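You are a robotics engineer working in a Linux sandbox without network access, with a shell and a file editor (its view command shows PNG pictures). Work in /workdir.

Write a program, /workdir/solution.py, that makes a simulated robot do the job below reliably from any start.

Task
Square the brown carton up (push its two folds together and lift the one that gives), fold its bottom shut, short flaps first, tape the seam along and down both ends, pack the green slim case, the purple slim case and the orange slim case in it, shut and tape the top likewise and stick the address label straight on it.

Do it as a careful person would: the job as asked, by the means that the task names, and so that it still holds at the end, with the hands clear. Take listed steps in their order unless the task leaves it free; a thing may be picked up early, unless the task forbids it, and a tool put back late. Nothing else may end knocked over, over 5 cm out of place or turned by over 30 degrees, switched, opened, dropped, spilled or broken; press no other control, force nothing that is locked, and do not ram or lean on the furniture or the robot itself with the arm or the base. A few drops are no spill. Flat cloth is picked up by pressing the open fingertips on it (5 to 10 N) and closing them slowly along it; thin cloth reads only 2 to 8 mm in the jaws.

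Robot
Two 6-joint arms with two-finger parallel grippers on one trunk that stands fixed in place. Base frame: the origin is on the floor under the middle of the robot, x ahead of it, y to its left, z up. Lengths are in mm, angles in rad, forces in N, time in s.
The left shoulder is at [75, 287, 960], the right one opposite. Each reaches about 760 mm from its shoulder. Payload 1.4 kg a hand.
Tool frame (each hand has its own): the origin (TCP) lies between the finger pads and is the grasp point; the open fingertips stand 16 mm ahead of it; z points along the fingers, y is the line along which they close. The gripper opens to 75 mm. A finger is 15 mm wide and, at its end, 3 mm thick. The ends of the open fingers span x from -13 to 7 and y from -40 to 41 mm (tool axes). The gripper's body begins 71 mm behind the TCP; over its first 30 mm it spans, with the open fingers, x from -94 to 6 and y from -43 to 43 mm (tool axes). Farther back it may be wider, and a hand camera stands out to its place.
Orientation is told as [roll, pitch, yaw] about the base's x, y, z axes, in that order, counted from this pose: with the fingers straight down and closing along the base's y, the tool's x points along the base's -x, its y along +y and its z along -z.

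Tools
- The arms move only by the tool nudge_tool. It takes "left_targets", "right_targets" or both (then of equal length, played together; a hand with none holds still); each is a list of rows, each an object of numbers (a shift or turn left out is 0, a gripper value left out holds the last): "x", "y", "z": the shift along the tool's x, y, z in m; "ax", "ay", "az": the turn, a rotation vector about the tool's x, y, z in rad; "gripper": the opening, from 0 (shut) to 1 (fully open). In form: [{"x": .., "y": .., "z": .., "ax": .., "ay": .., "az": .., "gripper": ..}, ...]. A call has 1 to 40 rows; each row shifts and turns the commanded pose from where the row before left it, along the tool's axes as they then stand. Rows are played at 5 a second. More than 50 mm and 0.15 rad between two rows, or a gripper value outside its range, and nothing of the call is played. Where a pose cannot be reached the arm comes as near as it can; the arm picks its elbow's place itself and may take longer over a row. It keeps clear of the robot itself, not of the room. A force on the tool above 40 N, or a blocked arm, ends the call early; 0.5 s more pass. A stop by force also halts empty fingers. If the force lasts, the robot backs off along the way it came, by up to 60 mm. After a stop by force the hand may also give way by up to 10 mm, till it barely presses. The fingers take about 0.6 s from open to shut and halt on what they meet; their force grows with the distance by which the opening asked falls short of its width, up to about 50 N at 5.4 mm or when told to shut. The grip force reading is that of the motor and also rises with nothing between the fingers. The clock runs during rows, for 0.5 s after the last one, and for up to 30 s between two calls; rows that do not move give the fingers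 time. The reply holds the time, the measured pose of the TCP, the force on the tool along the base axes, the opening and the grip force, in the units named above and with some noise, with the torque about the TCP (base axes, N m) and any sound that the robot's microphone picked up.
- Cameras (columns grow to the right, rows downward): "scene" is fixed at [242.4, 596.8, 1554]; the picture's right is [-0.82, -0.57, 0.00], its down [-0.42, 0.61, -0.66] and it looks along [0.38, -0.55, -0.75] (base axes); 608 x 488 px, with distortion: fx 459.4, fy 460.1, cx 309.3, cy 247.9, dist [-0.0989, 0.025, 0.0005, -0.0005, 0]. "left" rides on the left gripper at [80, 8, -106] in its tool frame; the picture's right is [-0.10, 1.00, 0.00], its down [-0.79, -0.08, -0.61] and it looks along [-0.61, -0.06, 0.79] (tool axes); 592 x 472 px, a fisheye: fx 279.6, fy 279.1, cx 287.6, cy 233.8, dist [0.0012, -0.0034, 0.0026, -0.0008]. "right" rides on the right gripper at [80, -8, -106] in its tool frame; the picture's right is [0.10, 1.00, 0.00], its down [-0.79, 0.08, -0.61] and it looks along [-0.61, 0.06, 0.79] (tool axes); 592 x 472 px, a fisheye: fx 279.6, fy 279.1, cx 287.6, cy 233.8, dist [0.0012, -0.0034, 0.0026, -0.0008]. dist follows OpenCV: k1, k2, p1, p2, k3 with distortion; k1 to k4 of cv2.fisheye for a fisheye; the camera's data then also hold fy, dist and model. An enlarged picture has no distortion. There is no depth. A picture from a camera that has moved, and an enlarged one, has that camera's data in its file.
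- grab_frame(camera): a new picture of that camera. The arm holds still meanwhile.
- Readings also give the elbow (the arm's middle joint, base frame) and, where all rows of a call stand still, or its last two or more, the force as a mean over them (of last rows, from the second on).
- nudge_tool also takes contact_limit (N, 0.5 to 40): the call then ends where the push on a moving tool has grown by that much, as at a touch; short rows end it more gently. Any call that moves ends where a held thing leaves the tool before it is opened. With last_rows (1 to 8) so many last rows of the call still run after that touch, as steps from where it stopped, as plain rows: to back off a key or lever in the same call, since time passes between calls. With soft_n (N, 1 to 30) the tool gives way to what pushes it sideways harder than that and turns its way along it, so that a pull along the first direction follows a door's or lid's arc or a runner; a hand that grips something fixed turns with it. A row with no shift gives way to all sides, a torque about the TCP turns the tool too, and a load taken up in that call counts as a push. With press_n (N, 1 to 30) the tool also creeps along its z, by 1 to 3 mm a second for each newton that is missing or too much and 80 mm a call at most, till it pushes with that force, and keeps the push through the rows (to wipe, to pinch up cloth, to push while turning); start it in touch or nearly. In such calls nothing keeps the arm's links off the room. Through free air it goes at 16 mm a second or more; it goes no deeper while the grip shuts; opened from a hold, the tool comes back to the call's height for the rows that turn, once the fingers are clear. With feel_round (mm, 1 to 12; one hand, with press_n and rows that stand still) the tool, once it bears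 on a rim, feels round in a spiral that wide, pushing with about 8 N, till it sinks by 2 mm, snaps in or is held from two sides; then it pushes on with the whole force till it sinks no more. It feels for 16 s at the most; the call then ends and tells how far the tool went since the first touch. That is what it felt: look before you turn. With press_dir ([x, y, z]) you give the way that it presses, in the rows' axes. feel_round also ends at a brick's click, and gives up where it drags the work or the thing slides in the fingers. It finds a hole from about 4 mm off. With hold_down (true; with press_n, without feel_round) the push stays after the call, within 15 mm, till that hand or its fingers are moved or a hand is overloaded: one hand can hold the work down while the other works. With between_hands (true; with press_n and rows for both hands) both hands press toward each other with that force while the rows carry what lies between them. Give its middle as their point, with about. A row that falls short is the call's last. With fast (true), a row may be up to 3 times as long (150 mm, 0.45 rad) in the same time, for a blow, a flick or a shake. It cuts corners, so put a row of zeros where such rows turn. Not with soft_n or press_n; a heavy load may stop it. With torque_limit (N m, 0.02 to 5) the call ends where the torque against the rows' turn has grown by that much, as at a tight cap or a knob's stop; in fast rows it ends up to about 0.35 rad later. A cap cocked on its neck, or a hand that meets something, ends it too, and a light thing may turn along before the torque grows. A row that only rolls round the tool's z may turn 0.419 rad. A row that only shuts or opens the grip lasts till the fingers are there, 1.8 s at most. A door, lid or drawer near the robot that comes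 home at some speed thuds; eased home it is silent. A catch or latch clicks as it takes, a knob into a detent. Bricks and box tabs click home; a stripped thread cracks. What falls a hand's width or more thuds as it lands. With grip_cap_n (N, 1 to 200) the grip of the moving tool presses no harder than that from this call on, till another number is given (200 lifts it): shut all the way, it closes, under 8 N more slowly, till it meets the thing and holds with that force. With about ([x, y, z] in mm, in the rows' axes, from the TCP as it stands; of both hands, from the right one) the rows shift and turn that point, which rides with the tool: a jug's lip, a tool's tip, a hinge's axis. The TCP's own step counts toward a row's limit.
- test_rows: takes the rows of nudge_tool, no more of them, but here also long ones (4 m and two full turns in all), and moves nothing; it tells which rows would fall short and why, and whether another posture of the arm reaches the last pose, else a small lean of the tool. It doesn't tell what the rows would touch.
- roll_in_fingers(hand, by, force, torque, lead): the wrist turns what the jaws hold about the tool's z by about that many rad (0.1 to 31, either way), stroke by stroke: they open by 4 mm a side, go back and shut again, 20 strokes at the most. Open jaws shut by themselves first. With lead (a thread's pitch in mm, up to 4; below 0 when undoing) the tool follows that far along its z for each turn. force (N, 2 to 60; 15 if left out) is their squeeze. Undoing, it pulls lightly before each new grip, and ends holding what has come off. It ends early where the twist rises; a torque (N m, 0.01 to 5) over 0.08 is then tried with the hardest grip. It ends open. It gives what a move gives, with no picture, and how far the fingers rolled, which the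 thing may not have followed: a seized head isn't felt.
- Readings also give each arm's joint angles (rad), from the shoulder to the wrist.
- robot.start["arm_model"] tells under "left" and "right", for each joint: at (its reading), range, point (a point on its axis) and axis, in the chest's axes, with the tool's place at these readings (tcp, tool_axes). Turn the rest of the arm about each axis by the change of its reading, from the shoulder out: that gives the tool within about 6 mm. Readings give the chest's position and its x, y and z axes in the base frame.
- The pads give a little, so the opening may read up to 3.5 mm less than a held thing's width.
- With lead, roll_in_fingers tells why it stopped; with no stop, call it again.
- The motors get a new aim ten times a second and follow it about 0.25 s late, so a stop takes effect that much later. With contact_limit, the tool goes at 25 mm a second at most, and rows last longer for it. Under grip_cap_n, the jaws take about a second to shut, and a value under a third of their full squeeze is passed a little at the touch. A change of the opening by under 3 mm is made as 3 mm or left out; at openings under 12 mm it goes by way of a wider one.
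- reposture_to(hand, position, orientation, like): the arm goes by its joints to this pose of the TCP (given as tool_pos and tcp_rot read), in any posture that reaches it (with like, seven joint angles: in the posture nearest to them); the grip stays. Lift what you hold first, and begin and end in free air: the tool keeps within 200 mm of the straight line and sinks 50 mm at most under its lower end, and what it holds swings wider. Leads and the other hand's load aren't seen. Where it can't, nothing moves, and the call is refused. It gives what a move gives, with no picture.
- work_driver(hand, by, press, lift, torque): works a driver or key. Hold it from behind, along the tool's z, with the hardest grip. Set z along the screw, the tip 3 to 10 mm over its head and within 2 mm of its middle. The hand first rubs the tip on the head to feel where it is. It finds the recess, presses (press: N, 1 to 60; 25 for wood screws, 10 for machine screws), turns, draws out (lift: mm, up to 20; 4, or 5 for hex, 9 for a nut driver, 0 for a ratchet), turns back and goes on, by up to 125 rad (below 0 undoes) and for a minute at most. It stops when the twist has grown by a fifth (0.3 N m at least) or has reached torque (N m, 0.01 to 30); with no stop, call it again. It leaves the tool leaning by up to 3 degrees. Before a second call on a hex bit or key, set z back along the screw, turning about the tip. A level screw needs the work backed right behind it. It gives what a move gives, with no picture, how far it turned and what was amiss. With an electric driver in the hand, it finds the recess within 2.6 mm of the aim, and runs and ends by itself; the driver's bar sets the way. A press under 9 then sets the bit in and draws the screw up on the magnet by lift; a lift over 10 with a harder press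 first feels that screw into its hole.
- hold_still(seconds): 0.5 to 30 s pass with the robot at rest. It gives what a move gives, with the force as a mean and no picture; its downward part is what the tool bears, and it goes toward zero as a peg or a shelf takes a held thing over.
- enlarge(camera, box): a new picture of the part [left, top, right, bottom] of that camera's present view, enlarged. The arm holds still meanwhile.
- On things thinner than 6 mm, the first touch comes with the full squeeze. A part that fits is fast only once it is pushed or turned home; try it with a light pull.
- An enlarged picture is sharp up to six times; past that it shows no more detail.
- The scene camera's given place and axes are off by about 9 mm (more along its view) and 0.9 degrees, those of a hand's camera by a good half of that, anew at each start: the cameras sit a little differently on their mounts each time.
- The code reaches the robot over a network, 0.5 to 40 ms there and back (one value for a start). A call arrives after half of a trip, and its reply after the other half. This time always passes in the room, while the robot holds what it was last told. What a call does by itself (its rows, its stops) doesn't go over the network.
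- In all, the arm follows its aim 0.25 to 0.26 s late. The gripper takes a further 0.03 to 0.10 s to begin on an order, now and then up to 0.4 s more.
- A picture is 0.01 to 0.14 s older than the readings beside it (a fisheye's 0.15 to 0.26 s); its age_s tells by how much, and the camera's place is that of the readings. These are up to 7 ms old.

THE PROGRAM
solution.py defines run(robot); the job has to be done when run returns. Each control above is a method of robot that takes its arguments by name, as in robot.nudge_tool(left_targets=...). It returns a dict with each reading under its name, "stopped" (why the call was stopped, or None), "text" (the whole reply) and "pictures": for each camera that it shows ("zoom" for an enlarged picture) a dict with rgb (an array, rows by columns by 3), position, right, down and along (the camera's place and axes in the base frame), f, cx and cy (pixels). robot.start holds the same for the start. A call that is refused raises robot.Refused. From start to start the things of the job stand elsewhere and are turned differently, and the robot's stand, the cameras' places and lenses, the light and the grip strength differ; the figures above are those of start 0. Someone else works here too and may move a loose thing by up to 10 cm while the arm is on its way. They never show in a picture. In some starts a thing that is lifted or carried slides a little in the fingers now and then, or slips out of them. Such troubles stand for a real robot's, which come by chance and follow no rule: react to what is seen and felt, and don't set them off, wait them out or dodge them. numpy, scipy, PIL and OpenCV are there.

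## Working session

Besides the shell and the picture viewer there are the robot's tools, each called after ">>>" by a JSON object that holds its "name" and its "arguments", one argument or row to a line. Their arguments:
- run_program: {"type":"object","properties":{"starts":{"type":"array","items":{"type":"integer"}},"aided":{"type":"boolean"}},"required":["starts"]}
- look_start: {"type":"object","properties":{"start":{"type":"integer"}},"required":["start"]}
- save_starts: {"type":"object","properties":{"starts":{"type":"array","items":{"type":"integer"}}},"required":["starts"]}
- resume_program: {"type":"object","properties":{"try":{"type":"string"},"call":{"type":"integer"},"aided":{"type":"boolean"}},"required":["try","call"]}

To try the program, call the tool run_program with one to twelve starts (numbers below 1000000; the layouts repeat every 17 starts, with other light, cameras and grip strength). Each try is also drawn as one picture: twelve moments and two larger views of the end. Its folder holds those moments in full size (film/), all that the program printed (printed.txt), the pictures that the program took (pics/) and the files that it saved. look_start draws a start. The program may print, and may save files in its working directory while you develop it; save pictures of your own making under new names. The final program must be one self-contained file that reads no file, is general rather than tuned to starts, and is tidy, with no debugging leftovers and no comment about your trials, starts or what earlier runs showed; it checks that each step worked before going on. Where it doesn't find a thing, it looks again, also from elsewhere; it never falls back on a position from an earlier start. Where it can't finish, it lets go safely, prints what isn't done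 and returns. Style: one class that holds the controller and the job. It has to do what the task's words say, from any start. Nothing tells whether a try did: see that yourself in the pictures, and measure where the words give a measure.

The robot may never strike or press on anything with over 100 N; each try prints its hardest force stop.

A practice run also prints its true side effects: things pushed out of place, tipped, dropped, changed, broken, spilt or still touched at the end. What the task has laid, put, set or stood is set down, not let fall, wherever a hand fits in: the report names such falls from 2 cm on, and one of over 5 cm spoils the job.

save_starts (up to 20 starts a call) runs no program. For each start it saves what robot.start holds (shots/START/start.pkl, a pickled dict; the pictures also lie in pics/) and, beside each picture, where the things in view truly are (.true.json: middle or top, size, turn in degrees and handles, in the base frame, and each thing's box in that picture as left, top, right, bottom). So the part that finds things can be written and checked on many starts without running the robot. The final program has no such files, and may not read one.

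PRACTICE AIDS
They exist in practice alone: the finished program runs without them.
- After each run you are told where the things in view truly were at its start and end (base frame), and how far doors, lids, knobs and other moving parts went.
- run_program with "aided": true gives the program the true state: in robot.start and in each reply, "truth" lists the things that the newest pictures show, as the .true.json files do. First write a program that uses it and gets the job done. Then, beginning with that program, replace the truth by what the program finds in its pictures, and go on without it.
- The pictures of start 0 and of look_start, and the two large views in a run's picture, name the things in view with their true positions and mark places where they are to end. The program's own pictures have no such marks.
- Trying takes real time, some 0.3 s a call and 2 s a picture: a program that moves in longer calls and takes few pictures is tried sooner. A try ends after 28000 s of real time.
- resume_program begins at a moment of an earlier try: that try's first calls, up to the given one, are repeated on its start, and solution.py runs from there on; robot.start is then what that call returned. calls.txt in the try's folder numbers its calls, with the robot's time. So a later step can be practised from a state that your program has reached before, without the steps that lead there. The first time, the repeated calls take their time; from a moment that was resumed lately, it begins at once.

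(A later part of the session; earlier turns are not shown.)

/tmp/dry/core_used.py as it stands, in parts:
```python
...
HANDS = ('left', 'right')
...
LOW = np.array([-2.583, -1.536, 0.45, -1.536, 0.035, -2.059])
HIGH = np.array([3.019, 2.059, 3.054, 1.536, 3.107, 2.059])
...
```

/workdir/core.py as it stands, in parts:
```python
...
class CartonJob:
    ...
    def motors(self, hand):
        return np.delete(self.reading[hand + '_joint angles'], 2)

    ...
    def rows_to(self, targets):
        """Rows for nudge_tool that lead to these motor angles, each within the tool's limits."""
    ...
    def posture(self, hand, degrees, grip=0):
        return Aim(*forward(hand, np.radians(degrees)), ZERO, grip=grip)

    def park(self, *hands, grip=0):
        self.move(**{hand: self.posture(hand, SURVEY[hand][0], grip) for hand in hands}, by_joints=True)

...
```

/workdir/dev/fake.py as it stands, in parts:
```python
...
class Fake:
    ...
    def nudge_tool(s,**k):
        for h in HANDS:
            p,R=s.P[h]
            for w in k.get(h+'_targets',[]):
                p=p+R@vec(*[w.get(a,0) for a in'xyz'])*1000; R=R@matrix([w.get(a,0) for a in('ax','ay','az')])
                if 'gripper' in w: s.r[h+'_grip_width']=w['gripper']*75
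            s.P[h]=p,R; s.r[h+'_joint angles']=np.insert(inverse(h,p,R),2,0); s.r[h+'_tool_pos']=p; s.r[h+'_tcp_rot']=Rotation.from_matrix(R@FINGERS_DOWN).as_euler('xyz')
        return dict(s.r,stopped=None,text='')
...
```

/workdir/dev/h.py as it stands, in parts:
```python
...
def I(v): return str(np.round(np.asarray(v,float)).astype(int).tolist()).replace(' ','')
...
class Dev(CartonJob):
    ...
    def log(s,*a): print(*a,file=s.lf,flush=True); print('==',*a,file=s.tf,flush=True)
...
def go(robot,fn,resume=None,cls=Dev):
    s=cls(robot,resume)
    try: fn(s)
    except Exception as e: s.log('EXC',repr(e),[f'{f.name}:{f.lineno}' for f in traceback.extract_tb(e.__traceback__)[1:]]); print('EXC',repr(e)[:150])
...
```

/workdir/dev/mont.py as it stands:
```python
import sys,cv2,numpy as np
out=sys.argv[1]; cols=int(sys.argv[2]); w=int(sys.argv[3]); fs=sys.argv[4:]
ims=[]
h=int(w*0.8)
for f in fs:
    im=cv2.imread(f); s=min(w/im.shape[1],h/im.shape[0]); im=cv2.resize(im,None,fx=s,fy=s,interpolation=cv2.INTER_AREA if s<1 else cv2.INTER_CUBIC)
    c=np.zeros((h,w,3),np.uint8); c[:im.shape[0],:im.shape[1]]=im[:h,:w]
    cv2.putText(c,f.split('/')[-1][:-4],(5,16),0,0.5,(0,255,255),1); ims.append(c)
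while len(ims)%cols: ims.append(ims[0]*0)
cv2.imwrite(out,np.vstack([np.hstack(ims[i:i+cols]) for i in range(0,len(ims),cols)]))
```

```bash
cd /workdir; cat src/2_shapes.py | sed -n 1,236p
```

```text
def ramp(values, zero, one):
    return np.clip((values - zero) / (one - zero), 0, 1)


def table_colour(shot):
    """The commonest colourless shade on the table in this picture."""
    where = project(shot, block(np.arange(360, 640, 8), np.arange(-380, 580, 8), (TABLE,))).round().astype(int)
    where = where[((where >= 0) & (where < shot['rgb'].shape[1::-1])).all(1)]
    where = where[~hidden(shot, 5)[where[:, 1], where[:, 0]]]
    colours = np.log(cv2.blur(shot['rgb'], (3, 3))[where[:, 1], where[:, 0]] + 3.)
    colours = colours[colours[:, 1] > np.percentile(colours[:, 1], 80) - .45]
    warmth = colours[:, 0] - colours[:, 2]
    return np.median(colours[warmth < np.percentile(warmth, 15) + .12], 0)


def likeness(shot, kind):
    """Per pixel: 1 where it has the colour of `kind`, -1 where it has not, 0 where the picture cannot tell."""
    raw = cv2.GaussianBlur(shot['rgb'].astype(np.float32), (0, 0), .8)
    red, green, blue = np.moveaxis(np.log(raw + 3) - shot['table'], 2, 0)
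    a, b = red - green, green - blue
    lit = ramp(np.maximum(red, green), -1.5, -1.1)
    if kind == 'card':
        match = (2 * ramp(b, .07, .23) * ramp(a, -.05, .05) - 1) * ramp(a, .6, .5) * lit
    elif kind == 'red':
        match = 2 * ramp(a - b, .2, .45) * ramp(a, .25, .45) * ramp(b, -.25, -.15) * lit - 1
    elif kind == 'orange':
        match = 2 * ramp(a, .3, .5) * ramp(a - .6 * b, .1, .25) * ramp(b, .15, .3) - 1
    elif kind == 'green':
        match = 2 * ramp(a, -.08, -.22) * ramp(green, -.1, -.3) - 1
    elif kind == 'purple':
        match = 2 * ramp(b, -.1, -.3) * ramp(a, 0, .08) - 1
    elif kind == 'dark':
        match = ramp(np.maximum(red, green), -.15, -.4)
    else:
        white = ramp(blue, .12, .32) * ramp(abs(b), .25, .15)
        match = 2 * cv2.morphologyEx(white, cv2.MORPH_CLOSE, np.ones((7, 7))) - 1
    return (match * ~hidden(shot, 3) * (raw.max(2) > 6)).astype(np.float32)


def sample(shot, image, points):
    """The image's values at a grid of points in the room; 0 outside the picture."""
    ahead = (points - shot['place']) @ shot['axes'][:, 2] > .3 * np.linalg.norm(points - shot['place'], axis=-1)
    return cv2.remap(image, project(shot, points).astype(np.float32), None, cv2.INTER_LINEAR) * ahead.astype(np.float32)


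def plane(centre, u, v, half_u, half_v, step):
    a, b = np.meshgrid(np.arange(-half_u, half_u + 1, step), np.arange(-half_v, half_v + 1, step))
    return centre + a[..., None] * u + b[..., None] * v


def sweep(shots, kind, size, centre, reach):
    """Middle and heading of the level rectangle near `centre` that best shows the colour, with none of it around.

    What is white has to be framed by the dark feeder as well.
    """
    maps = [likeness(shot, kind) for shot in shots]
    frames = [(kind == 'white') * likeness(shot, 'dark') / 2 - np.maximum(image, 0) for shot, image in zip(shots, maps)]
    inner, outer = (tuple(side // 4 + rim | 1 for side in size) for rim in (0, 10))
    best = []
    for angle in range(-90, 90, 6):
        grid = plane(centre, *turn(UP, angle)[:, :2].T, reach, reach, 4)
        votes, frame = (sum(sample(shot, image, grid) for shot, image in zip(shots, images)) for images in (maps, frames))
        within, around = (cv2.boxFilter(frame, -1, box, normalize=False) for box in (inner, outer))
        score = cv2.blur(votes, inner) + (around - within) / (np.prod(outer) - np.prod(inner))
        score[(grid[..., 0] < 190) & (abs(grid[..., 1]) < 480)] = -9
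        best.append((score.max(), *grid.reshape(-1, 3)[score.argmax()], angle))
    return np.array(max(best)[1:])


def window(shot, kind, centre, radius):
    """The colour's likeness as a lens without distortion would see it round `centre`, and that lens."""
    ahead = unit(centre - shot['place'])
    right = unit(cross(shot['axes'][:, 1], ahead))
    axes = np.column_stack([right, cross(ahead, right), ahead])
    distance = max(length(centre - shot['place']), .7 * radius)
    grid = plane(shot['place'] + distance * ahead, right, axes[:, 1], radius, radius, radius / 200)[:401, :401]
    return sample(shot, likeness(shot, kind), grid), shot['place'], axes, 200 * distance / radius


def outline(view, parts):
    image, place, axes, focal = view
    mask = np.zeros(image.shape, np.uint8)
    for part in parts:
        local = (part - place) @ axes
        corners = 200 + focal * local[:, :2] / np.maximum(local[:, 2:], 20)
        cv2.fillConvexPoly(mask, cv2.convexHull((16 * corners).astype(np.int32)), 1, cv2.LINE_8, 4)
    return mask


def fit(shots, kind, shape, start, steps, radius):
    """The values near `start` for which the convex parts of shape(*values) best cover the colour in all pictures.

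    Also gives the share of the shape that shows the colour, from -1 to 1, in the pictures that see it.
    """
    views = [window(shot, kind, np.vstack(shape(*start)).mean(0), radius) for shot in shots]

    def score(values):
        parts = shape(*values)
        return sum(np.vdot(view[0], outline(view, parts)) for view in views)

    values, best = np.array(start, float), score(start)
    for scale in .5 ** np.arange(6):
        for _ in range(12):
            before = values
            for step in np.diag(steps)[np.nonzero(steps)] * scale:
                for trial in (values + step, values - step):
                    if (found := score(trial)) > best + 30 * scale:
                        values, best = trial, found
                        break
            if values is before:
                break
    masks = [outline(view, shape(*values)) for view in views]
    seen = sum(np.vdot(abs(view[0]), mask) for view, mask in zip(views, masks))
    return values, best / max(seen, .25 * max(mask.sum() for mask in masks), 1)


def lying(points, x, y, z, angle):
    """Points of a thing's own frame, for that thing at this place and heading."""
    return points @ turn(UP, angle).T + vec(x, y, z)


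def axes_of(place):
    """A thing's origin, and the level directions along and across its heading."""
    return vec(*place[:3]), *turn(UP, place[3])[:, :2].T


def disc(x, y, radius, zs):
    return np.array([(x + radius * cos(t), y + radius * sin(t), z) for t in range(0, 360, 20) for z in zs])


def carton_panels(centre, u, v, w, upper=(0, 0, 0, 0), lower=(0, 0, 0, 0)):
    """Walls and flaps of the carton, whose axis is w; the flaps' angles are those at +u, -u, +v and -v."""
    panels = []
    walls = ((u, 113, v, 88, 47), (-u, 113, v, 88, 47), (v, 88, u, 113, 50.5), (-v, 88, u, 113, 50.5))
    for (out, away, along, half, high), *angles in zip(walls, upper, lower):
        edge = centre + out * away + np.outer((-1, 1), along) * half
        hinge = centre + out * away + np.outer((-1, 1), along) * (half - 9)
        panels.append(np.vstack([edge + w * high, edge - w * high]))
        for end, angle in zip((w, -w), angles):
            panels.append(np.vstack([hinge + end * high, hinge + end * (high + 86 * cos(angle)) - out * 86 * sin(angle)]))
    return panels


def flat_shape(*place):
    return [lying(block((-135.5, 135.5), (-194, 194), (1, 10)), *place)]


def tube_shape(x, y, z, angle, lower, lean, left, right):
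    """The carton lying on a short wall, open toward the robot, its long walls leaning to the left by `lean`."""
    foot, ahead, v = axes_of((x, y, z, angle))
    u = UP * cos(lean) + v * sin(lean)
    return carton_panels(foot + 113 * u, u, v, -ahead, (0, 0, left, right), (lower,) * 4)


def standing_shape(x, y, z, angle, lower, *upper):
    """The carton with its axis upright, z being the height of its walls' middle."""
    middle, u, v = axes_of((x, y, z, angle))
    return carton_panels(middle, u, v, UP, upper, (lower,) * 4)


def case_shape(*place):
    halves = (77, 18, 11), (69, 26, 11), (69, 18, 19), (73.5, 22.5, 15.5)
    return [lying(np.vstack([block((-a, a), (-b, b), (19 - c, 19 + c)) for a, b, c in halves]), *place)]


def gun_shape(*place):
    """The tape gun's red parts, handle and hub; its origin is under the handle's middle and it heads for its roller."""
    return [lying(block((-62, 62), (-11, 11), (17, 41)), *place), lying(disc(126, 25, 37, (55, 57)), *place)]


def label_shape(*place):
    return [lying(block((-57, 57), (-38, 38), (75,)), *place)]


def held_label(aside, along, twist):
    """The label as it droops from the fingers, in the tool's frame."""
    return block((-38, 38), (0,), (-15, 99)) @ (turn(Y, twist) @ turn(X, -9)).T + TIP + (aside, 0, along)


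# Colour, shape, size and height of the patch to search for, and the radius that holds the thing.
THINGS = {'flat carton': ('card', flat_shape, (271, 386), 8, 280), 'tape gun': ('red', gun_shape, (124, 24), 35, 190),
          'address label': ('white', label_shape, (114, 76), 75, 110),
          **{colour + ' case': (colour, case_shape, (150, 50), 25, 130) for colour in ('green', 'purple', 'orange')}}
CASES = ('green case', 'purple case', 'orange case')
OPEN, SHUT = (0, 0, 0, 0), (90, 90, 90, 90)
TUBE_STEPS, STANDING_STEPS = (30, 30, 0, 5, 0, 5, 5, 5), (20, 20, 0, 4, 0, 0, 0, 4, 4)


def leftover(shots, parts):
    """The share of card that shows just outside these parts."""
    outside = inside = 0
    for shot in shots:
        view = window(shot, 'card', np.vstack(parts).mean(0), 290)
        mask = outline(view, parts)
        rim = cv2.dilate(mask, np.ones((41, 41))) - cv2.dilate(mask, np.ones((7, 7)))
        outside += (view[0][rim > 0] > .5).sum()
        inside += (view[0][mask > 0] > .5).sum()
    return outside / max(inside, 1)


def tape_shown(shots, top, u, v):
    """For the near end, the seam and the far end: how much warmer in colour than the card beside it each seen bit is."""
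    faces = (-u, -UP, (14, 32, 50)), (UP, u, range(-100, 101, 20)), (u, -UP, (14, 32, 50))
    shown = [{} for _ in faces]
    for shot in shots:
        colour = np.log(cv2.blur(shot['rgb'], (3, 3)) + np.float32(3))
        warmth, free = colour[..., 0] - colour[..., 2], np.float32(~hidden(shot, 3))
        for bits, (out, along, places) in zip(shown, faces):
            for place in places:
                centre = top + 113.5 * u * (out @ u) + along * place
                grids = [plane(centre + aside * v, along, v, 4, 10, 2) for aside in (0, 48, -48)]
                middle, *sides = (sample(shot, warmth, grid).mean() if sample(shot, free, grid).min() > .9 else None for grid in grids)
                sides = [side for side in sides if side is not None]
                if sides and middle is not None and unit(shot['place'] - centre) @ out > .2:
                    bits[place] = max(bits.get(place, -1), middle - np.mean(sides))
    return [np.array(list(bits.values())) for bits in shown]


# How the fingers' sloping edge meets each flap as it folds: the flap's angle, the offset along its hinge, the edge's
# rise, swing and roll, the flap's distance from the fingertips, and the downward force.
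FOLDS = {'far': ((0, -10, 11, 15, 10, 34, 9), (12, -10, 11, 15, 10, 32, 9), (45, -10, 11, 15, 10, 26, 7),
                 (75, -10, 14, 15, 10, 22, 5), (90, -10, 32, 13, 9, 22, 5), (120, -10, 47, 9, 6, 22, 5)),
         'near': ((0, -12, 12, 18, -18, 34, 9), (12, -12, 12, 18, -18, 32, 9), (45, -12, 13, 18, -18, 26, 7),
                  (70, -12, 17, 18, -18, 22, 5), (85, -12, 22, 18, -18, 22, 6), (110, -12, 22, 18, -18, 22, 10)),
         'left': ((0, 0, 13, 0, 18, 32, 11), (12, 0, 13, 0, 18, 32, 11), (30, 5, 13, 0, 15, 30, 9),
                  (50, 10, 13, 0, 12, 28, 9), (90, 20, 13, 0, 7, 24, 12)),
         'right': ((0, 60, -14, 0, 14, 22, 8), (20, 60, -14, 0, 14, 22, 9), (40, 60, -6, 0, 12, 22, 9),
                   (90, 40, 14, 0, 8, 18, 6))}
SKID, HEEL = unit((-45, 0, -49)), vec(-5, 0, 16)
# The tape gun in the left hand: its roller, its hub and its outline.
ROLLER, HUB = vec(186.5, 34.5, 0), disc(80, -25, 37, (-31,))
HELD_GUN = block((-108, 16), (-11, 11), (-16, 8)), np.vstack([disc(80, -25, 56, (-33, 25)), disc(186, 30, 16, (-33, 25))])
# The weight of each held thing, and its centre in the tool's frame.
WEIGHTS = {'tape gun': (3.7, vec(75, -15, 0)), **dict.fromkeys(CASES, (.6, vec(-22, 0, 12)))}
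```

```bash
cd /workdir; dev/T 100_start13 392 414 | grep -v "roll [lr] " | cut -c1-130; echo; dev/T 100_start10 462 479 | grep -v "roll [lr] "| cut -c1-130;  echo; dev/T 100_start3 498 515 | grep -v "roll [lr] "| cut -c1-130
```

```text
#392 tape_far_end l p[544,127,890] e[-5,1,3] r[-1,2,0] F[0,0,0] g22 m0.23
#394 touch l p[537,119,875] e[0,-1,-12] r[0,1,0] F[0,1,2] g22 m0.24
#395 touch l p[533,118,874] e[0,0,-13] r[0,1,0] F[0,1,3] g22 m0.25
#396 touch l p[529,115,873] e[1,0,-14] r[0,1,1] F[0,1,3] g22 m0.25
#397 touch l p[529,115,873] e[6,2,-14] r[0,0,1] F[0,0,2] g22 m0.25
#398 touch l p[521,117,878] e[-8,1,-9] r[0,1,-1] F[-2,-1,2] g22 m0.25
    roll [114,1,-45] [-8,0,3] [-123,-2,3] [] T[125,22,-39] tilt0
    roll [112,0,-40] [-7,0,5] [-123,-2,3] [] T[125,22,-37] tilt0
    roll [109,1,-31] [-8,1,5] [-123,-2,3] [] T[124,25,-28] tilt0
    roll [108,1,-28] [-8,0,5] [-124,-2,3] [] T[125,24,-27] tilt0
    roll [108,1,-21] [-8,0,4] [-124,-1,3] [] T[125,25,-21] tilt0
    roll [107,1,-19] [-8,0,4] [-125,-1,3] [] T[125,25,-20] tilt1
    roll [105,1,-14] [-8,0,4] [-126,-1,3] [] T[125,26,-16] tilt1
    roll [101,0,-16] [-3,0,0] [-125,-1,3] [] T[125,21,-19] tilt1
== ERR #414 the roller lost the carton ['tape_far_end:1378', '<genexpr>:1378', '_ro:100', 'roll:1298'] TRUE [402,51,877,25] B l90 

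#462 touch l p[503,69,879] e[7,0,-13] r[0,0,1] F[0,1,2] g22 m0.32
#463 touch l p[497,71,888] e[-5,0,-4] r[0,1,0] F[-2,-1,1] g22 m0.31
    roll [112,-1,-44] [-8,0,3] [-122,-2,6] [] T[124,11,-40] tilt-0
    roll [113,-2,-38] [-8,1,4] [-122,-2,6] [] T[124,10,-35] tilt-0
    roll [111,-2,-32] [-8,1,4] [-124,-3,6] [] T[123,15,-27] tilt-0
    roll [110,-2,-21] [-8,1,3] [-124,-3,6] [] T[125,15,-19] tilt0
    roll [108,-1,-19] [-8,1,3] [-125,-3,7] [] T[125,16,-16] tilt0
    roll [106,0,-16] [-8,1,3] [-127,-4,7] [] T[124,16,-15] tilt1
    roll [103,0,-14] [-8,1,3] [-128,-4,7] [] T[124,15,-14] tilt1
    roll [98,1,-21] [-2,0,0] [-126,-4,7] [] T[123,14,-23] tilt1
== ERR #479 the roller lost the carton ['tape_far_end:1378', '<genexpr>:1378', '_ro:100', 'roll:1298'] TRUE [373,29,878,19] B l90 

#498 touch l p[521,100,883] e[7,2,-15] r[0,0,1] F[0,0,2] g22 m0.33
#499 touch l p[513,101,891] e[-7,0,-6] r[0,1,-1] F[-2,-1,1] g22 m0.33
    roll [111,1,-47] [-8,0,3] [-125,-3,2] [] T[124,19,-41] tilt-0
    roll [110,-1,-39] [-8,1,4] [-126,-3,1] [] T[124,21,-35] tilt-0
    roll [109,0,-27] [-8,1,4] [-126,-4,1] [] T[123,22,-22] tilt-0
    roll [108,0,-26] [-8,1,4] [-126,-4,2] [] T[122,21,-21] tilt-0
    roll [108,0,-21] [-8,1,4] [-126,-4,2] [] T[124,21,-19] tilt0
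    roll [107,0,-18] [-8,1,4] [-127,-4,2] [] T[125,22,-17] tilt0
    roll [105,1,-15] [-8,1,4] [-128,-4,2] [] T[124,23,-13] tilt1
    roll [99,4,-21] [-2,0,1] [-126,-3,2] [] T[125,21,-23] tilt1
== ERR #515 the roller lost the carton ['tape_far_end:1378', '<genexpr>:1378', '_ro:100', 'roll:1298'] TRUE [406,48,877,27] B l90 
```

```bash
cd /workdir; for k in 13 10 3 5; do echo "--- $k"; grep -E "^    roll.* T\[|^    gun|^-- (tape_|check_tape|hold_seam)|^follow.*standing" runs/100_start$k/trace.txt | awk '/hold_seam/{p=1; print last} /check_tape|tape_far_end/{p=0; print} /^follow/{last=$0} p' | sed -E 's/^ *roll //; s/ tilt.*//; s/ B l.*//; s/standing_shape//; s/,0,[-0-9,]*\] q.*TRUE/ TRUE/' | awk '{ if ($0 ~ /T\[/) {n++; if (n%3==1) print $1,$2,$NF, ($0~/rip/?"rip":"")} else print }' | cut -c1-80 | head -42 | paste - - ; done
```

```text
--- 13
follow#321  [420,62,870,25 TRUE [418,58,876,24]	-- hold_seam None
    gun [0.2 0.  6.2] q0.98	[-132,4,-57] [7,-2,-1] T[-128,8,-55] 
[-123,0,-11] [1,1,1] T[-128,8,-13] 	-- tape_near_end None
    gun [-3.5  0.   2.2] q0.99	follow#369  [422,68,870,25 TRUE [416,60,876,24]
-- tape_seam None	    gun [-1.4  0.   6. ] q1.00
[96,1,11] [2,0,-9] T[99,12,12] 	[120,0,10] [1,0,-9] T[104,13,12] 
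[138,-1,7] [0,-1,-9] T[106,12,12] 	[112,0,-40] [-7,0,5] T[125,22,-37] 
[108,1,-21] [-8,0,4] T[125,25,-21] 	[101,0,-16] [-3,0,0] T[125,21,-19] 
follow#433  [401,56,870,26 TRUE [398,50,876,25]	follow#436  [400,56,870,26 TRUE [398,50,876,25]
-- check_tape False	follow#487  [415,59,870,28 TRUE [412,58,876,27]
-- hold_seam None	    gun [2.  0.  2.8] q0.99
[-127,5,-24] [6,4,4] T[-126,7,-22] rip	-- tape_near_end None
    gun [-1.1  0.   1.1] q0.99	follow#543  [417,65,870,28 TRUE [413,58,876,27]
-- tape_seam None	    gun [1.  0.  3.6] q0.99
[95,0,10] [1,0,-9] T[93,10,13] rip	[112,0,11] [1,0,-9] T[104,11,11] 
[133,-2,7] [0,0,-9] T[103,9,12] 	[116,1,-44] [-8,0,2] T[125,16,-38] rip
[113,-2,-38] [-9,0,-1] T[125,16,-37] 	[111,0,-60] [-5,0,0] T[125,16,-60] 
-- tape_far_end None	-- check_tape True
--- 10
follow#296  [396,52,876,21 TRUE [394,64,876,21]	-- hold_seam None
    gun [0.2 0.  4.3] q1.00	follow#365  [388,54,876,21 TRUE [388,63,876,21]
follow#368  [388,54,876,20 TRUE [388,63,876,21]	follow#383  [396,32,876,22 TRUE [397,39,876,21]
follow#394  [395,29,876,20 TRUE [396,42,876,21]	follow#394  [395,29,876,20 TRUE [396,42,876,21]
-- hold_seam None	    gun [-1.2  0.   4.9] q1.00
[-134,1,-53] [7,1,1] T[-127,-2,-52] rip	[-125,2,-13] [1,-1,0] T[-129,2,-14] 
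-- tape_near_end None	    gun [-2.5  0.   3. ] q1.00
follow#443  [392,38,876,18 TRUE [396,43,876,21]	-- tape_seam None
    gun [-1.5  0.   3. ] q0.99	[122,2,3] [0,-1,-8] T[123,5,0] 
[113,-2,-38] [-8,1,4] T[124,10,-35] 	[108,-1,-19] [-8,1,3] T[125,16,-16] 
[98,1,-21] [-2,0,0] T[123,14,-23] 	follow#498  [368,22,876,19 TRUE [370,28,876,20]
follow#501  [368,22,876,20 TRUE [370,28,876,20]	-- check_tape False
follow#553  [392,54,876,26 TRUE [389,71,876,26]	-- hold_seam None
    gun [-1.8  0.   1.3] q0.99	[-134,2,-19] [7,2,2] T[-127,-8,-17] rip
-- tape_near_end None	    gun [-3.   0.   0.4] q1.00
follow#601  [384,64,876,24 TRUE [389,71,876,26]	-- tape_seam None
    gun [-2.8  0.   1.1] q0.99	[94,3,16] [2,0,-9] T[96,6,12] rip
[116,-1,-44] [-8,1,3] T[124,7,-40] rip	[112,-1,-38] [-9,0,-2] T[124,8,-36] 
[112,0,-62] [-5,0,1] T[125,9,-63] 	-- tape_far_end None
-- check_tape True	follow#1062  [388,60,792,25,90,90,90,90,85] q [0.95] l [0.0] TRUE [389,70,792,25
-- hold_seam None	    gun [1.2 0.  9.8] q0.99
--- 3
follow#273  [413,56,881,25 TRUE [424,64,876,25]	-- hold_seam None
    gun [0. 0. 0.] q0.99	follow#308  [410,58,881,25 TRUE [422,64,876,24]
follow#311  [410,58,881,25 TRUE [422,64,876,24]	follow#324  [416,41,881,25 TRUE [429,46,876,24]
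follow#336  [417,41,881,24 TRUE [428,49,876,25]	follow#336  [417,41,881,24 TRUE [428,49,876,25]
-- hold_seam None	    gun [0. 0. 0.] q0.99
follow#370  [412,44,881,24 TRUE [424,50,876,24]	follow#373  [412,44,881,24 TRUE [424,50,876,24]
follow#376  [412,44,881,24 TRUE [424,50,876,24]	follow#380  [412,44,881,24 TRUE [424,50,876,24]
follow#389  [412,65,881,27 TRUE [423,69,876,27]	follow#404  [417,50,881,27 TRUE [428,54,876,27]
follow#416  [414,49,881,28 TRUE [426,58,876,27]	follow#416  [414,49,881,28 TRUE [426,58,876,27]
-- hold_seam None	    gun [-4.1  0.   8.6] q0.97
[-130,3,-57] [7,0,0] T[-127,6,-52] rip	[-121,1,-12] [1,0,1] T[-128,5,-8] 
-- tape_near_end None	    gun [-8.   0.   6.8] q0.99
follow#473  [418,54,881,24 TRUE [424,61,876,27]	-- tape_seam None
    gun [-5.2  0.  10.3] q0.99	[101,-1,11] [2,0,-9] T[101,7,14] 
[122,-1,10] [1,-1,-9] T[104,9,12] 	[111,1,-47] [-8,0,3] T[124,19,-41] 
[108,0,-26] [-8,1,4] T[122,21,-21] 	[105,1,-15] [-8,1,4] T[124,23,-13] 
follow#534  [390,44,881,26 TRUE [402,47,876,27]	follow#537  [390,43,881,25 TRUE [402,47,876,27]
-- check_tape False	follow#591  [416,61,881,27 TRUE [424,72,876,27]
-- hold_seam None	    gun [-2.5  0.  13.1] q0.98
[-131,4,-40] [7,3,3] T[-128,8,-34] rip	-- tape_near_end None
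    gun [-8.   0.   7.9] q0.99	[85,2,13] [1,0,-9] T[83,9,13] rip
--- 5
follow#295  [394,65,873,24 TRUE [410,64,876,22]	-- hold_seam None
    gun [-2.8  0.   4.5] q0.99	follow#390  [392,65,873,24 TRUE [406,63,876,22]
follow#393  [392,66,873,24 TRUE [406,63,876,22]	follow#405  [397,53,873,24 TRUE [412,47,876,22]
follow#416  [397,50,873,24 TRUE [411,50,876,22]	follow#416  [397,50,873,24 TRUE [411,50,876,22]
-- hold_seam None	    gun [-4.2  0.   0.4] q0.98
[-126,3,-55] [8,-7,-4] T[-127,-2,-55] 	[-118,-3,-9] [0,0,0] T[-128,-6,-11] 
-- tape_near_end None	    gun [-4.8  0.   1.3] q1.00
follow#474  [398,57,873,22 TRUE [410,54,876,22]	-- tape_seam None
    gun [-4.2  0.   0.4] q0.99	[99,-2,11] [1,-1,-9] T[97,5,12] 
[122,-2,10] [1,-1,-9] T[104,4,13] 	[139,-5,7] [0,-2,-9] T[109,2,13] 
[115,0,-46] [-8,1,3] T[120,15,-42] 	[114,0,-25] [-8,2,4] T[120,18,-24] 
[112,0,-12] [-8,3,3] T[121,18,-13] 	[112,11,-34] [-8,2,2] T[121,29,-34] 
[111,11,-24] [-8,1,3] T[121,29,-23] 	[112,11,-9] [-8,1,3] T[121,29,-10] 
[110,-6,-34] [-8,-1,-1] T[119,12,-31] 	[110,-8,-62] [-8,-1,-1] T[121,8,-61] 
[110,-8,-51] [-5,-1,-2] T[127,9,-52] 	-- tape_far_end None
-- check_tape True	follow#909  [387,64,788,26,90,90,90,90,85] q [0.97] l [0.02] TRUE [402,65,792,24
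-- hold_seam None	    gun [-1.2  0.   1.9] q0.99
[-122,1,-16] [8,-8,-6] T[-128,1,-18] rip	-- tape_near_end None
    gun [-1.2  0.   0.9] q1.00	[93,-2,11] [1,0,-9] T[88,4,13] 
follow#967  [389,69,788,24,90,90,90,90,90] q [0.99] l [0.0] TRUE [402,65,792,24]	-- tape_seam None
    gun [-1.1  0.   1.1] q0.99	[136,3,-34] [1,-1,-1] T[133,11,-32] 
```

```bash
cd /workdir; dev/T 100_start13 136 149 | cut -c1-110; dev/T 100_start7 330 341| cut -c1-110; echo; dev/T 100_start10 708 717| cut -c1-110; dev/T 100_start13 668 709 | grep -v "^spot\|^--" | cut -c1-110; python3 dev/mont.py dev/a.png 3 500 $(ls runs/100_start13/p14[0-4]_left.png | tail -1) $(ls runs/100_start7/p33*_left.png | tail -1) $(ls runs/100_start7/p33*_scene.png | tail -1) $(ls runs/100_start13/p66*_right.png | tail -1) $(ls runs/100_start13/p{69,70}*_right.png | tail -1) $(ls runs/100_start10/p7[01]*_right.png | tail -1)
```

```text
#139 take_gun l p[567,476,803] e[6,2,9] r[5,-13,0] F[0,0,-2] g60 m-0.25
#144 take_gun l p[559,472,759] e[-2,-2,0] r[3,-10,0] F[0,0,0] g60 m-0.25
== ERR #148 the hand did not get down round the handle of the tape gun ['slide_gun:1241', 'take_gun:1230'] TRU
#149 let_go l p[565,471,752] e[1,-3,0] r[3,-11,0] F[0,0,0] g72 m-0.25
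#149 let_go r p[263,-257,1027] e[-1,0,2] r[0,-1,0] F[1,0,-2] g12 m0.28
#332 take_gun l p[434,315,807] e[18,-20,13] r[-2,-2,1] F[-2,4,-3] g60 m0.50
#337 take_gun l p[431,321,770] e[15,-14,11] r[0,-2,0] F[-1,3,-3] g60 m0.50
== ERR #341 the hand did not get down round the handle of the tape gun ['slide_gun:1241', 'take_gun:1230'] TRU

#708 come_to r p[378,-281,867] e[2,0,2] r[0,-1,0] F[0,0,-1] g68 m0.57
spot green case [370,-259,742,-86] d[-7,-7,0] q0.86
#712 take_case r p[369,-281,792] e[-2,0,1] r[0,0,0] F[0,0,-1] g68 m0.57
#715 take_case r p[369,-281,756] e[-2,0,0] r[0,0,0] F[0,0,-1] g68 m0.57
#716 take_case r p[369,-281,755] e[-2,1,-1] r[0,0,0] F[0,0,0] g51 m0.57
==   #717>> stopped in row 5 (right hand): the held thing left the tool; the commanded pose is now the measure
#717 take_case r p[371,-280,828] e[0,0,0] r[0,0,0] F[0,0,-1] g28 m0.58
== ERR #717 the arms were stopped: stopped in row 5 (right hand): the held thing left the tool; the commanded 
#671 take_case r p[347,-301,786] e[-3,1,1] r[0,1,0] F[1,0,-1] g68 m0.44
#673 take_case r p[350,-301,749] e[0,1,0] r[0,0,0] F[0,0,0] g68 m0.44
#674 take_case r p[349,-301,747] e[-1,1,-2] r[0,0,0] F[0,0,2] g52 m0.44
==   #675>> stopped in row 7 (right hand): the held thing left the tool; the commanded pose is now the measure
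#675 take_case r p[351,-302,844] e[0,0,0] r[0,0,0] F[0,0,-1] g22 m0.44
== ERR #675 the arms were stopped: stopped in row 7 (right hand): the held thing left the tool; the commanded 
#676 let_go l p[240,367,986] e[0,0,0] r[0,0,0] F[0,0,0] g12 m0.43
#676 let_go r p[351,-302,844] e[0,0,0] r[0,0,0] F[0,0,0] g0 m0.44
#677 retreat r p[353,-302,994] e[2,0,0] r[0,0,0] F[0,0,0] g0 m0.02
#678 retreat l p[240,367,990] e[0,0,-4] r[0,1,0] F[-1,0,3] g12 m0.40
#679 park l p[232,366,996] e[1,1,-1] r[0,0,0] F[-1,0,1] g0 m0.42
#680 put_case_back r p[350,-302,871] e[0,0,1] r[0,0,0] F[0,0,0] g0 m0.44
#681 put_case_back r p[345,-303,772] e[-5,-1,24] r[-1,1,0] F[4,-4,-22] g0 m0.44
#682 put_case_back r p[344,-303,744] e[-6,-1,-4] r[-1,1,0] F[0,1,3] g68 m0.44
#683 put_case_back r p[353,-303,862] e[2,-1,3] r[0,-1,0] F[0,0,-1] g68 m0.44
#684 park r p[264,-256,1023] e[-2,1,1] r[0,-1,0] F[0,0,-1] g0 m0.30
== CK 684 let_go TRUE [393,44,792,-3] B l90 r90 f90 b90 sq90 T l0 r1 f1 b1 t919
follow#687 standing [395,49,786,-3,90,0,0,0,6] q [0.94] l [0.02] TRUE [393,44,792,-3] B l90 r90 f90 b90 sq90 T
#691 look_inside r p[397,54,988] e[-5,5,-1] r[0,0,1] F[1,-1,0] g0 m0.08
#692 look_inside r p[401,49,958] e[-1,1,-1] r[0,0,0] F[0,0,0] g0 m0.08
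#694 park r p[265,-257,1025] e[-1,0,3] r[-1,-1,0] F[1,1,-2] g0 m0.30
#701 come_to r p[348,-314,858] e[1,0,-2] r[0,0,0] F[0,0,1] g68 m0.31
#705 take_case r p[336,-309,783] e[-2,-1,-2] r[0,0,0] F[0,0,1] g68 m0.40
#708 take_case r p[337,-306,749] e[0,2,-1] r[0,0,0] F[0,0,1] g68 m0.40
#709 take_case r p[338,-305,748] e[0,3,-1] r[0,0,0] F[0,0,1] g38 m0.40
== ERR #709 the hand missed the green case ['take_case:1519'] TRUE [393,44,792,-3] B l90 r90 f90 b90 sq90 T l0ls: cannot access 'runs/100_start13/p14[0-4]_left.png': No such file or directory
ls: cannot access 'runs/100_start7/p33*_left.png': No such file or directory
```

View /workdir/dev/a.png

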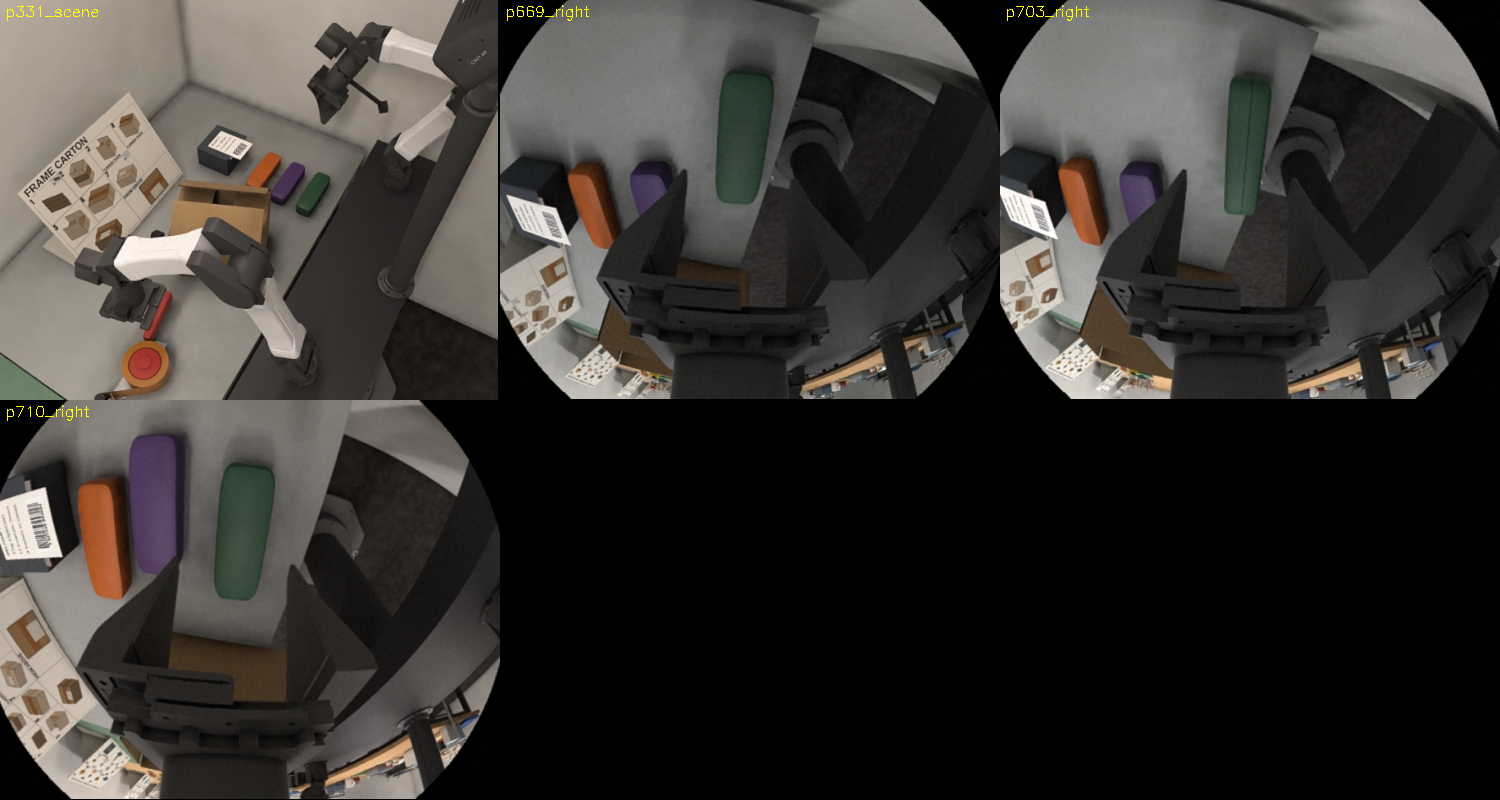

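```bash
cd /workdir; dev/T 100_start10 717 856 | grep -E "spot green|draw_case|lift_off|touch|take_case|>>|look_inside" | cut -c1-100 | head -44; echo; dev/T 100_start13 712 800 | grep -E "spot |put_case|take_case|>>|look_inside \[|follow|spread" | sed -E 's/ B l.*//' | cut -c1-100 | head -40
```

```text
#717 take_case r p[371,-280,828] e[0,0,0] r[0,0,0] F[0,0,-1] g28 m0.58
== ERR #717 the arms were stopped: stopped in row 5 (right hand): the held thing left the tool; the 
#754 look_inside r p[384,18,995] e[-4,3,1] r[0,0,1] F[1,0,0] g0 m0.10
#755 look_inside r p[386,19,959] e[-2,4,-5] r[0,0,0] F[0,-1,2] g0 m0.26
-- look_inside []
spot green case [362,-263,734,-87] d[-3,-6,1] q0.95
spot green case [362,-265,734,-87] d[-3,-8,1] q0.93
spot green case [358,-263,742,-87] d[-7,-6,1] q0.84
#768 take_case r p[358,-286,789] e[-1,-1,-1] r[0,0,0] F[0,0,1] g68 m0.59
#769 take_case r p[358,-286,755] e[-1,-1,0] r[0,0,0] F[0,0,0] g68 m0.59
#770 take_case r p[358,-285,755] e[-1,0,0] r[0,-1,0] F[0,0,0] g51 m0.59
#771 take_case r p[358,-285,845] e[-1,0,0] r[0,0,0] F[0,0,0] g51 m0.59
-- take_case None
#783 look_inside r p[388,15,997] e[0,0,3] r[1,0,0] F[0,0,-1] g0 m0.10
#784 look_inside r p[388,14,958] e[0,-1,-7] r[-1,0,0] F[0,0,2] g0 m0.26
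-- look_inside [np.float64(47.0)]
#797 take_case r p[464,-302,791] e[-1,0,0] r[0,0,0] F[0,0,0] g68 m0.48
#798 take_case r p[466,-302,757] e[1,0,1] r[0,0,0] F[0,0,0] g68 m0.48
#799 take_case r p[467,-302,757] e[2,0,1] r[0,-1,0] F[0,0,0] g51 m0.48
#800 take_case r p[464,-302,843] e[-1,0,-3] r[-1,1,0] F[0,0,1] g51 m0.48
-- take_case None
#810 look_inside r p[386,15,998] e[-2,0,3] r[0,0,-1] F[0,0,-1] g0 m0.10
#811 look_inside r p[387,17,960] e[-1,2,-5] r[0,0,0] F[0,-1,1] g0 m0.26
-- look_inside [np.float64(-27.75), np.float64(48.5)]
#818 look_inside r p[387,16,998] e[-1,1,4] r[1,0,0] F[0,0,-1] g0 m0.10
#819 look_inside r p[387,16,959] e[-1,1,-5] r[0,0,0] F[0,0,2] g0 m0.26
-- look_inside [np.float64(-50.25)]
spot green case [828,614,734,-20] d[427,526,-20] q0.97
spot green case [826,611,735,-21] d[425,523,-21] q0.96
==   #834>> the right wrist leant on something, up to 8 N
spot green case [885,616,730,-16] d[503,515,-25] q0.64
==   #838>> the right wrist leant on something, up to 8 N
==   #842>> the right wrist leant on something, up to 7 N
== ERR #856 the green case was not found ['draw_case:1486', 'come_to:866', '<lambda>:1486', 'find:84

follow#717 standing [395,49,786,-3,90,0,0,-1,6] q [0.94] l [0.02] TRUE [393,44,792,-3]
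spot address label [629,-138,730,1] d[3,10,1] q0.97
-- look_inside []
spot green case [343,-290,737,-81] d[12,6,1] q0.71
spot green case [345,-293,732,-81] d[14,3,1] q0.74
spot green case [334,-286,739,-83] d[3,10,-1] q0.56
#735 take_case r p[335,-308,786] e[-1,0,1] r[0,0,0] F[0,0,-1] g68 m0.44
#736 take_case r p[335,-309,749] e[-1,-2,-1] r[-1,0,0] F[0,1,1] g68 m0.44
#737 take_case r p[336,-310,749] e[0,-2,-1] r[-1,0,0] F[0,1,2] g51 m0.44
#738 take_case r p[338,-309,840] e[1,-1,0] r[-1,0,0] F[0,0,0] g51 m0.44
-- take_case None
#739 put_case r p[351,-150,988] e[-1,0,-1] r[0,0,0] F[0,0,0] g51 m0.47
follow#741 standing [392,49,786,-3,90,0,0,1,6] q [0.94] l [0.01] TRUE [393,44,792,-3]
#742 put_case r p[395,85,816] e[5,-2,2] r[0,-1,0] F[-1,0,-1] g51 m0.11
#747 put_case r p[395,95,767] e[5,7,12] r[1,-1,0] F[0,0,-3] g51 m0.23
#748 put_case r p[392,95,763] e[-3,0,-4] r[0,1,0] F[0,0,1] g62 m0.19
-- put_case None
-- look_inside [np.float64(53.723020600983176)]
spot purple case [447,-150,733,-78] d[14,11,1] q0.98
spot purple case [442,-153,731,-78] d[9,8,1] q0.97
spot purple case [435,-148,725,-78] d[2,13,1] q0.97
#764 take_case r p[441,-170,786] e[1,0,1] r[0,-1,0] F[0,0,0] g68 m0.63
#765 take_case r p[442,-170,751] e[2,0,1] r[0,-1,0] F[0,0,0] g68 m0.65
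#766 take_case r p[443,-169,751] e[3,0,1] r[0,-1,0] F[0,0,0] g51 m0.65
#767 take_case r p[440,-171,837] e[0,-1,-3] r[0,0,0] F[0,0,1] g51 m0.45
-- take_case None
#768 put_case r p[354,-148,989] e[2,1,1] r[0,0,0] F[0,0,0] g51 m0.47
follow#770 standing [390,94,786,-18,90,0,0,1,5] q [0.95] l [0.01] TRUE [390,90,792,-19]
#771 put_case r p[371,59,819] e[-2,-2,6] r[1,-1,1] F[0,0,-2] g51 m-0.14
#776 put_case r p[369,69,798] e[-3,7,43] r[2,0,1] F[1,0,-12] g51 m0.05
#777 put_case r p[371,72,798] e[-2,6,43] r[2,-1,1] F[1,0,-12] g51 m0.10
#778 put_case r p[371,71,797] e[1,14,42] r[3,-2,0] F[0,-1,-12] g51 m0.06
#779 put_case r p[375,80,796] e[0,9,41] r[2,-1,1] F[0,0,-11] g51 m0.07
#780 put_case r p[369,72,798] e[0,19,43] r[5,-1,1] F[0,-2,-12] g51 m0.07
== ERR #780 the purple case did not reach the floor ['put_case:1543'] TRUE [390,90,792,-19]
#786 put_case_back r p[440,-168,866] e[0,2,-3] r[0,0,0] F[0,0,1] g51 m0.34
#787 put_case_back r p[443,-167,752] e[3,2,4] r[0,0,0] F[0,0,-2] g51 m0.65
#788 put_case_back r p[444,-167,750] e[4,3,2] r[0,-1,0] F[0,0,0] g68 m0.65
#789 put_case_back r p[443,-168,860] e[3,2,0] r[0,0,0] F[0,0,0] g68 m0.38
follow#793 standing [392,94,786,-18,90,0,0,-1,5] q [0.94] l [0.02] TRUE [390,90,792,-19]
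```

```bash
cd /workdir; ls runs/100_start13/p7[4-6]*.png | xargs -n1 basename | tr '\n' ' '; dev/T 100_start13 747 764 | grep "^#" | cut -c1-90; python3 dev/mont.py dev/a.png 3 500 runs/100_start13/p752_right.png runs/100_start13/p756_scene.png runs/100_start13/p763_scene.png runs/100_start10/p812_right.png runs/100_start10/p820_right.png runs/100_start5/p762_right.png
```

```text
p740_scene.png p741_left.png p752_right.png p754_left.png p755_right.png p756_scene.png p757_left.png p758_right.png p759_scene.png p761_left.png p762_right.png p763_scene.png p769_scene.png #747 put_case r p[395,95,767] e[5,7,12] r[1,-1,0] F[0,0,-3] g51 m0.23
#748 put_case r p[392,95,763] e[-3,0,-4] r[0,1,0] F[0,0,1] g62 m0.19
#749 leave_carton r p[407,97,942] e[2,3,-12] r[0,0,0] F[-1,-1,3] g0 m0.09
#750 look_inside r p[402,51,984] e[-1,2,-5] r[0,1,0] F[0,0,1] g0 m0.08
#751 look_inside r p[402,48,959] e[0,0,0] r[0,0,0] F[0,0,0] g0 m0.08
#753 park r p[266,-256,1024] e[1,1,2] r[-1,-1,0] F[0,0,-1] g0 m0.30
#760 come_to r p[447,-175,858] e[1,-1,-2] r[0,0,0] F[0,0,1] g68 m0.37
#764 take_case r p[441,-170,786] e[1,0,1] r[0,-1,0] F[0,0,0] g68 m0.63
```

View /workdir/dev/a.png

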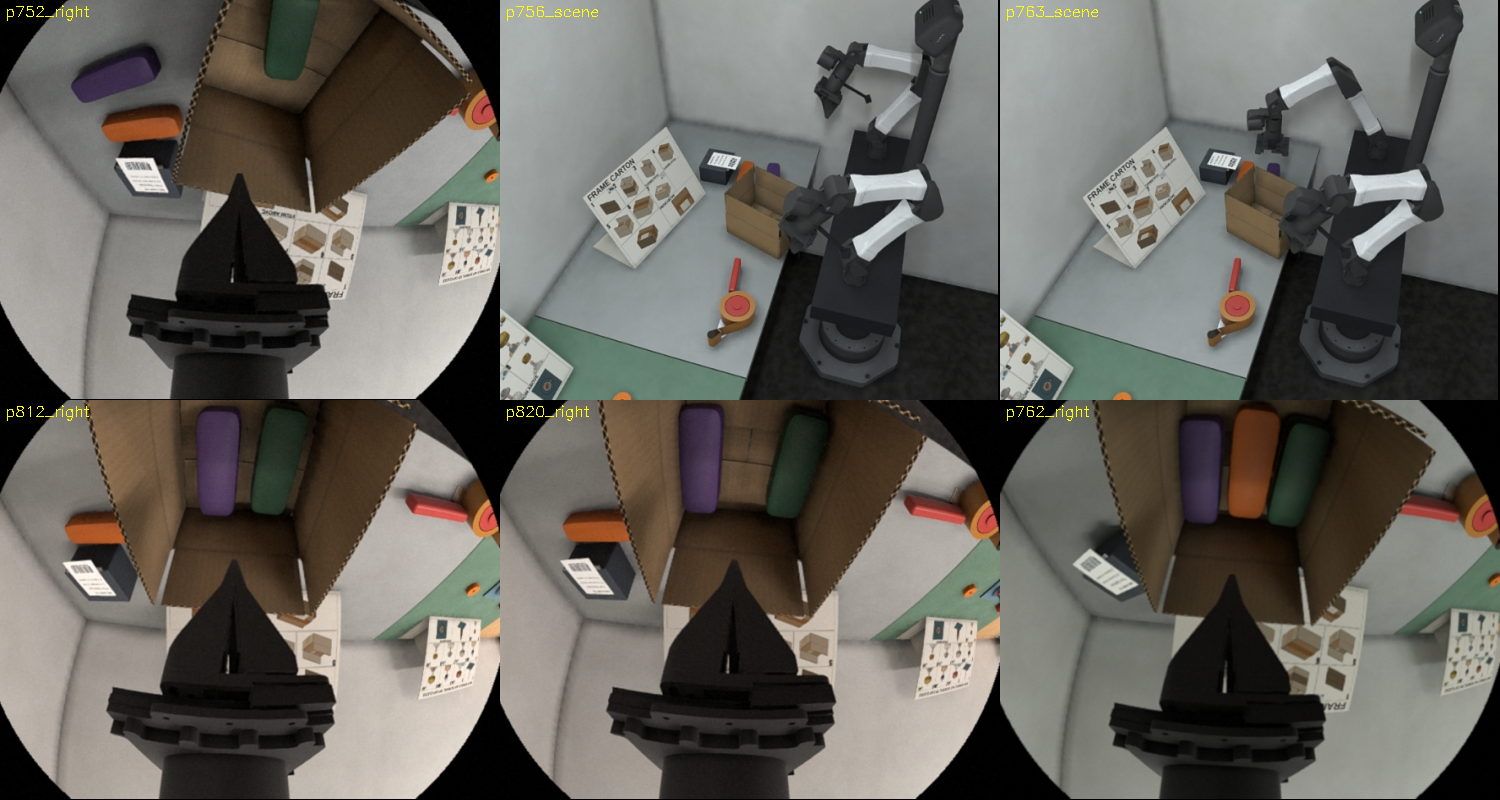

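```bash
cd /workdir
cat > solution.py <<'E'
import sys; sys.path.insert(0,'/workdir/dev')
from h import *
def t(s):
    s.park(*HANDS); h='left'
    s.go(h,s.posture(h,(0,10,70,30,90,0)),by_joints=True); q0=s.sent[h].copy()
    def txt(r): return [l[:150] for l in r['text'].split('\n') if not l.startswith(('clock','stops so','left_','right_','chest','left joints','right joints')) and l.strip()]
    def to(q):
        rows=[]
        for qq in np.linspace(s.sent[h],q,16)[1:]: rows+=s.rows_to({h:(qq,None)})[h]
        r=s.robot.nudge_tool(left_targets=rows+[{'x':0.}]*2); s.reading.update({k:v for k,v in r.items() if k!='pictures'}); return txt(r)
    for j,lim in ((5,HIGH[5]),(4,LOW[4]),(3,HIGH[3])):
        sg=np.sign(lim-q0[j])
        for m in (.08,.003,-.04):
            q=q0.copy(); q[j]=lim-sg*m; a=to(q); e=(s.motors(h)-q); b=to(q0)
            s.log(j,m,I(e*1000),a,'back',I((s.motors(h)-q0)*1000),b)
def run(robot): go(robot,t)
E
```

```text
(no output)
```

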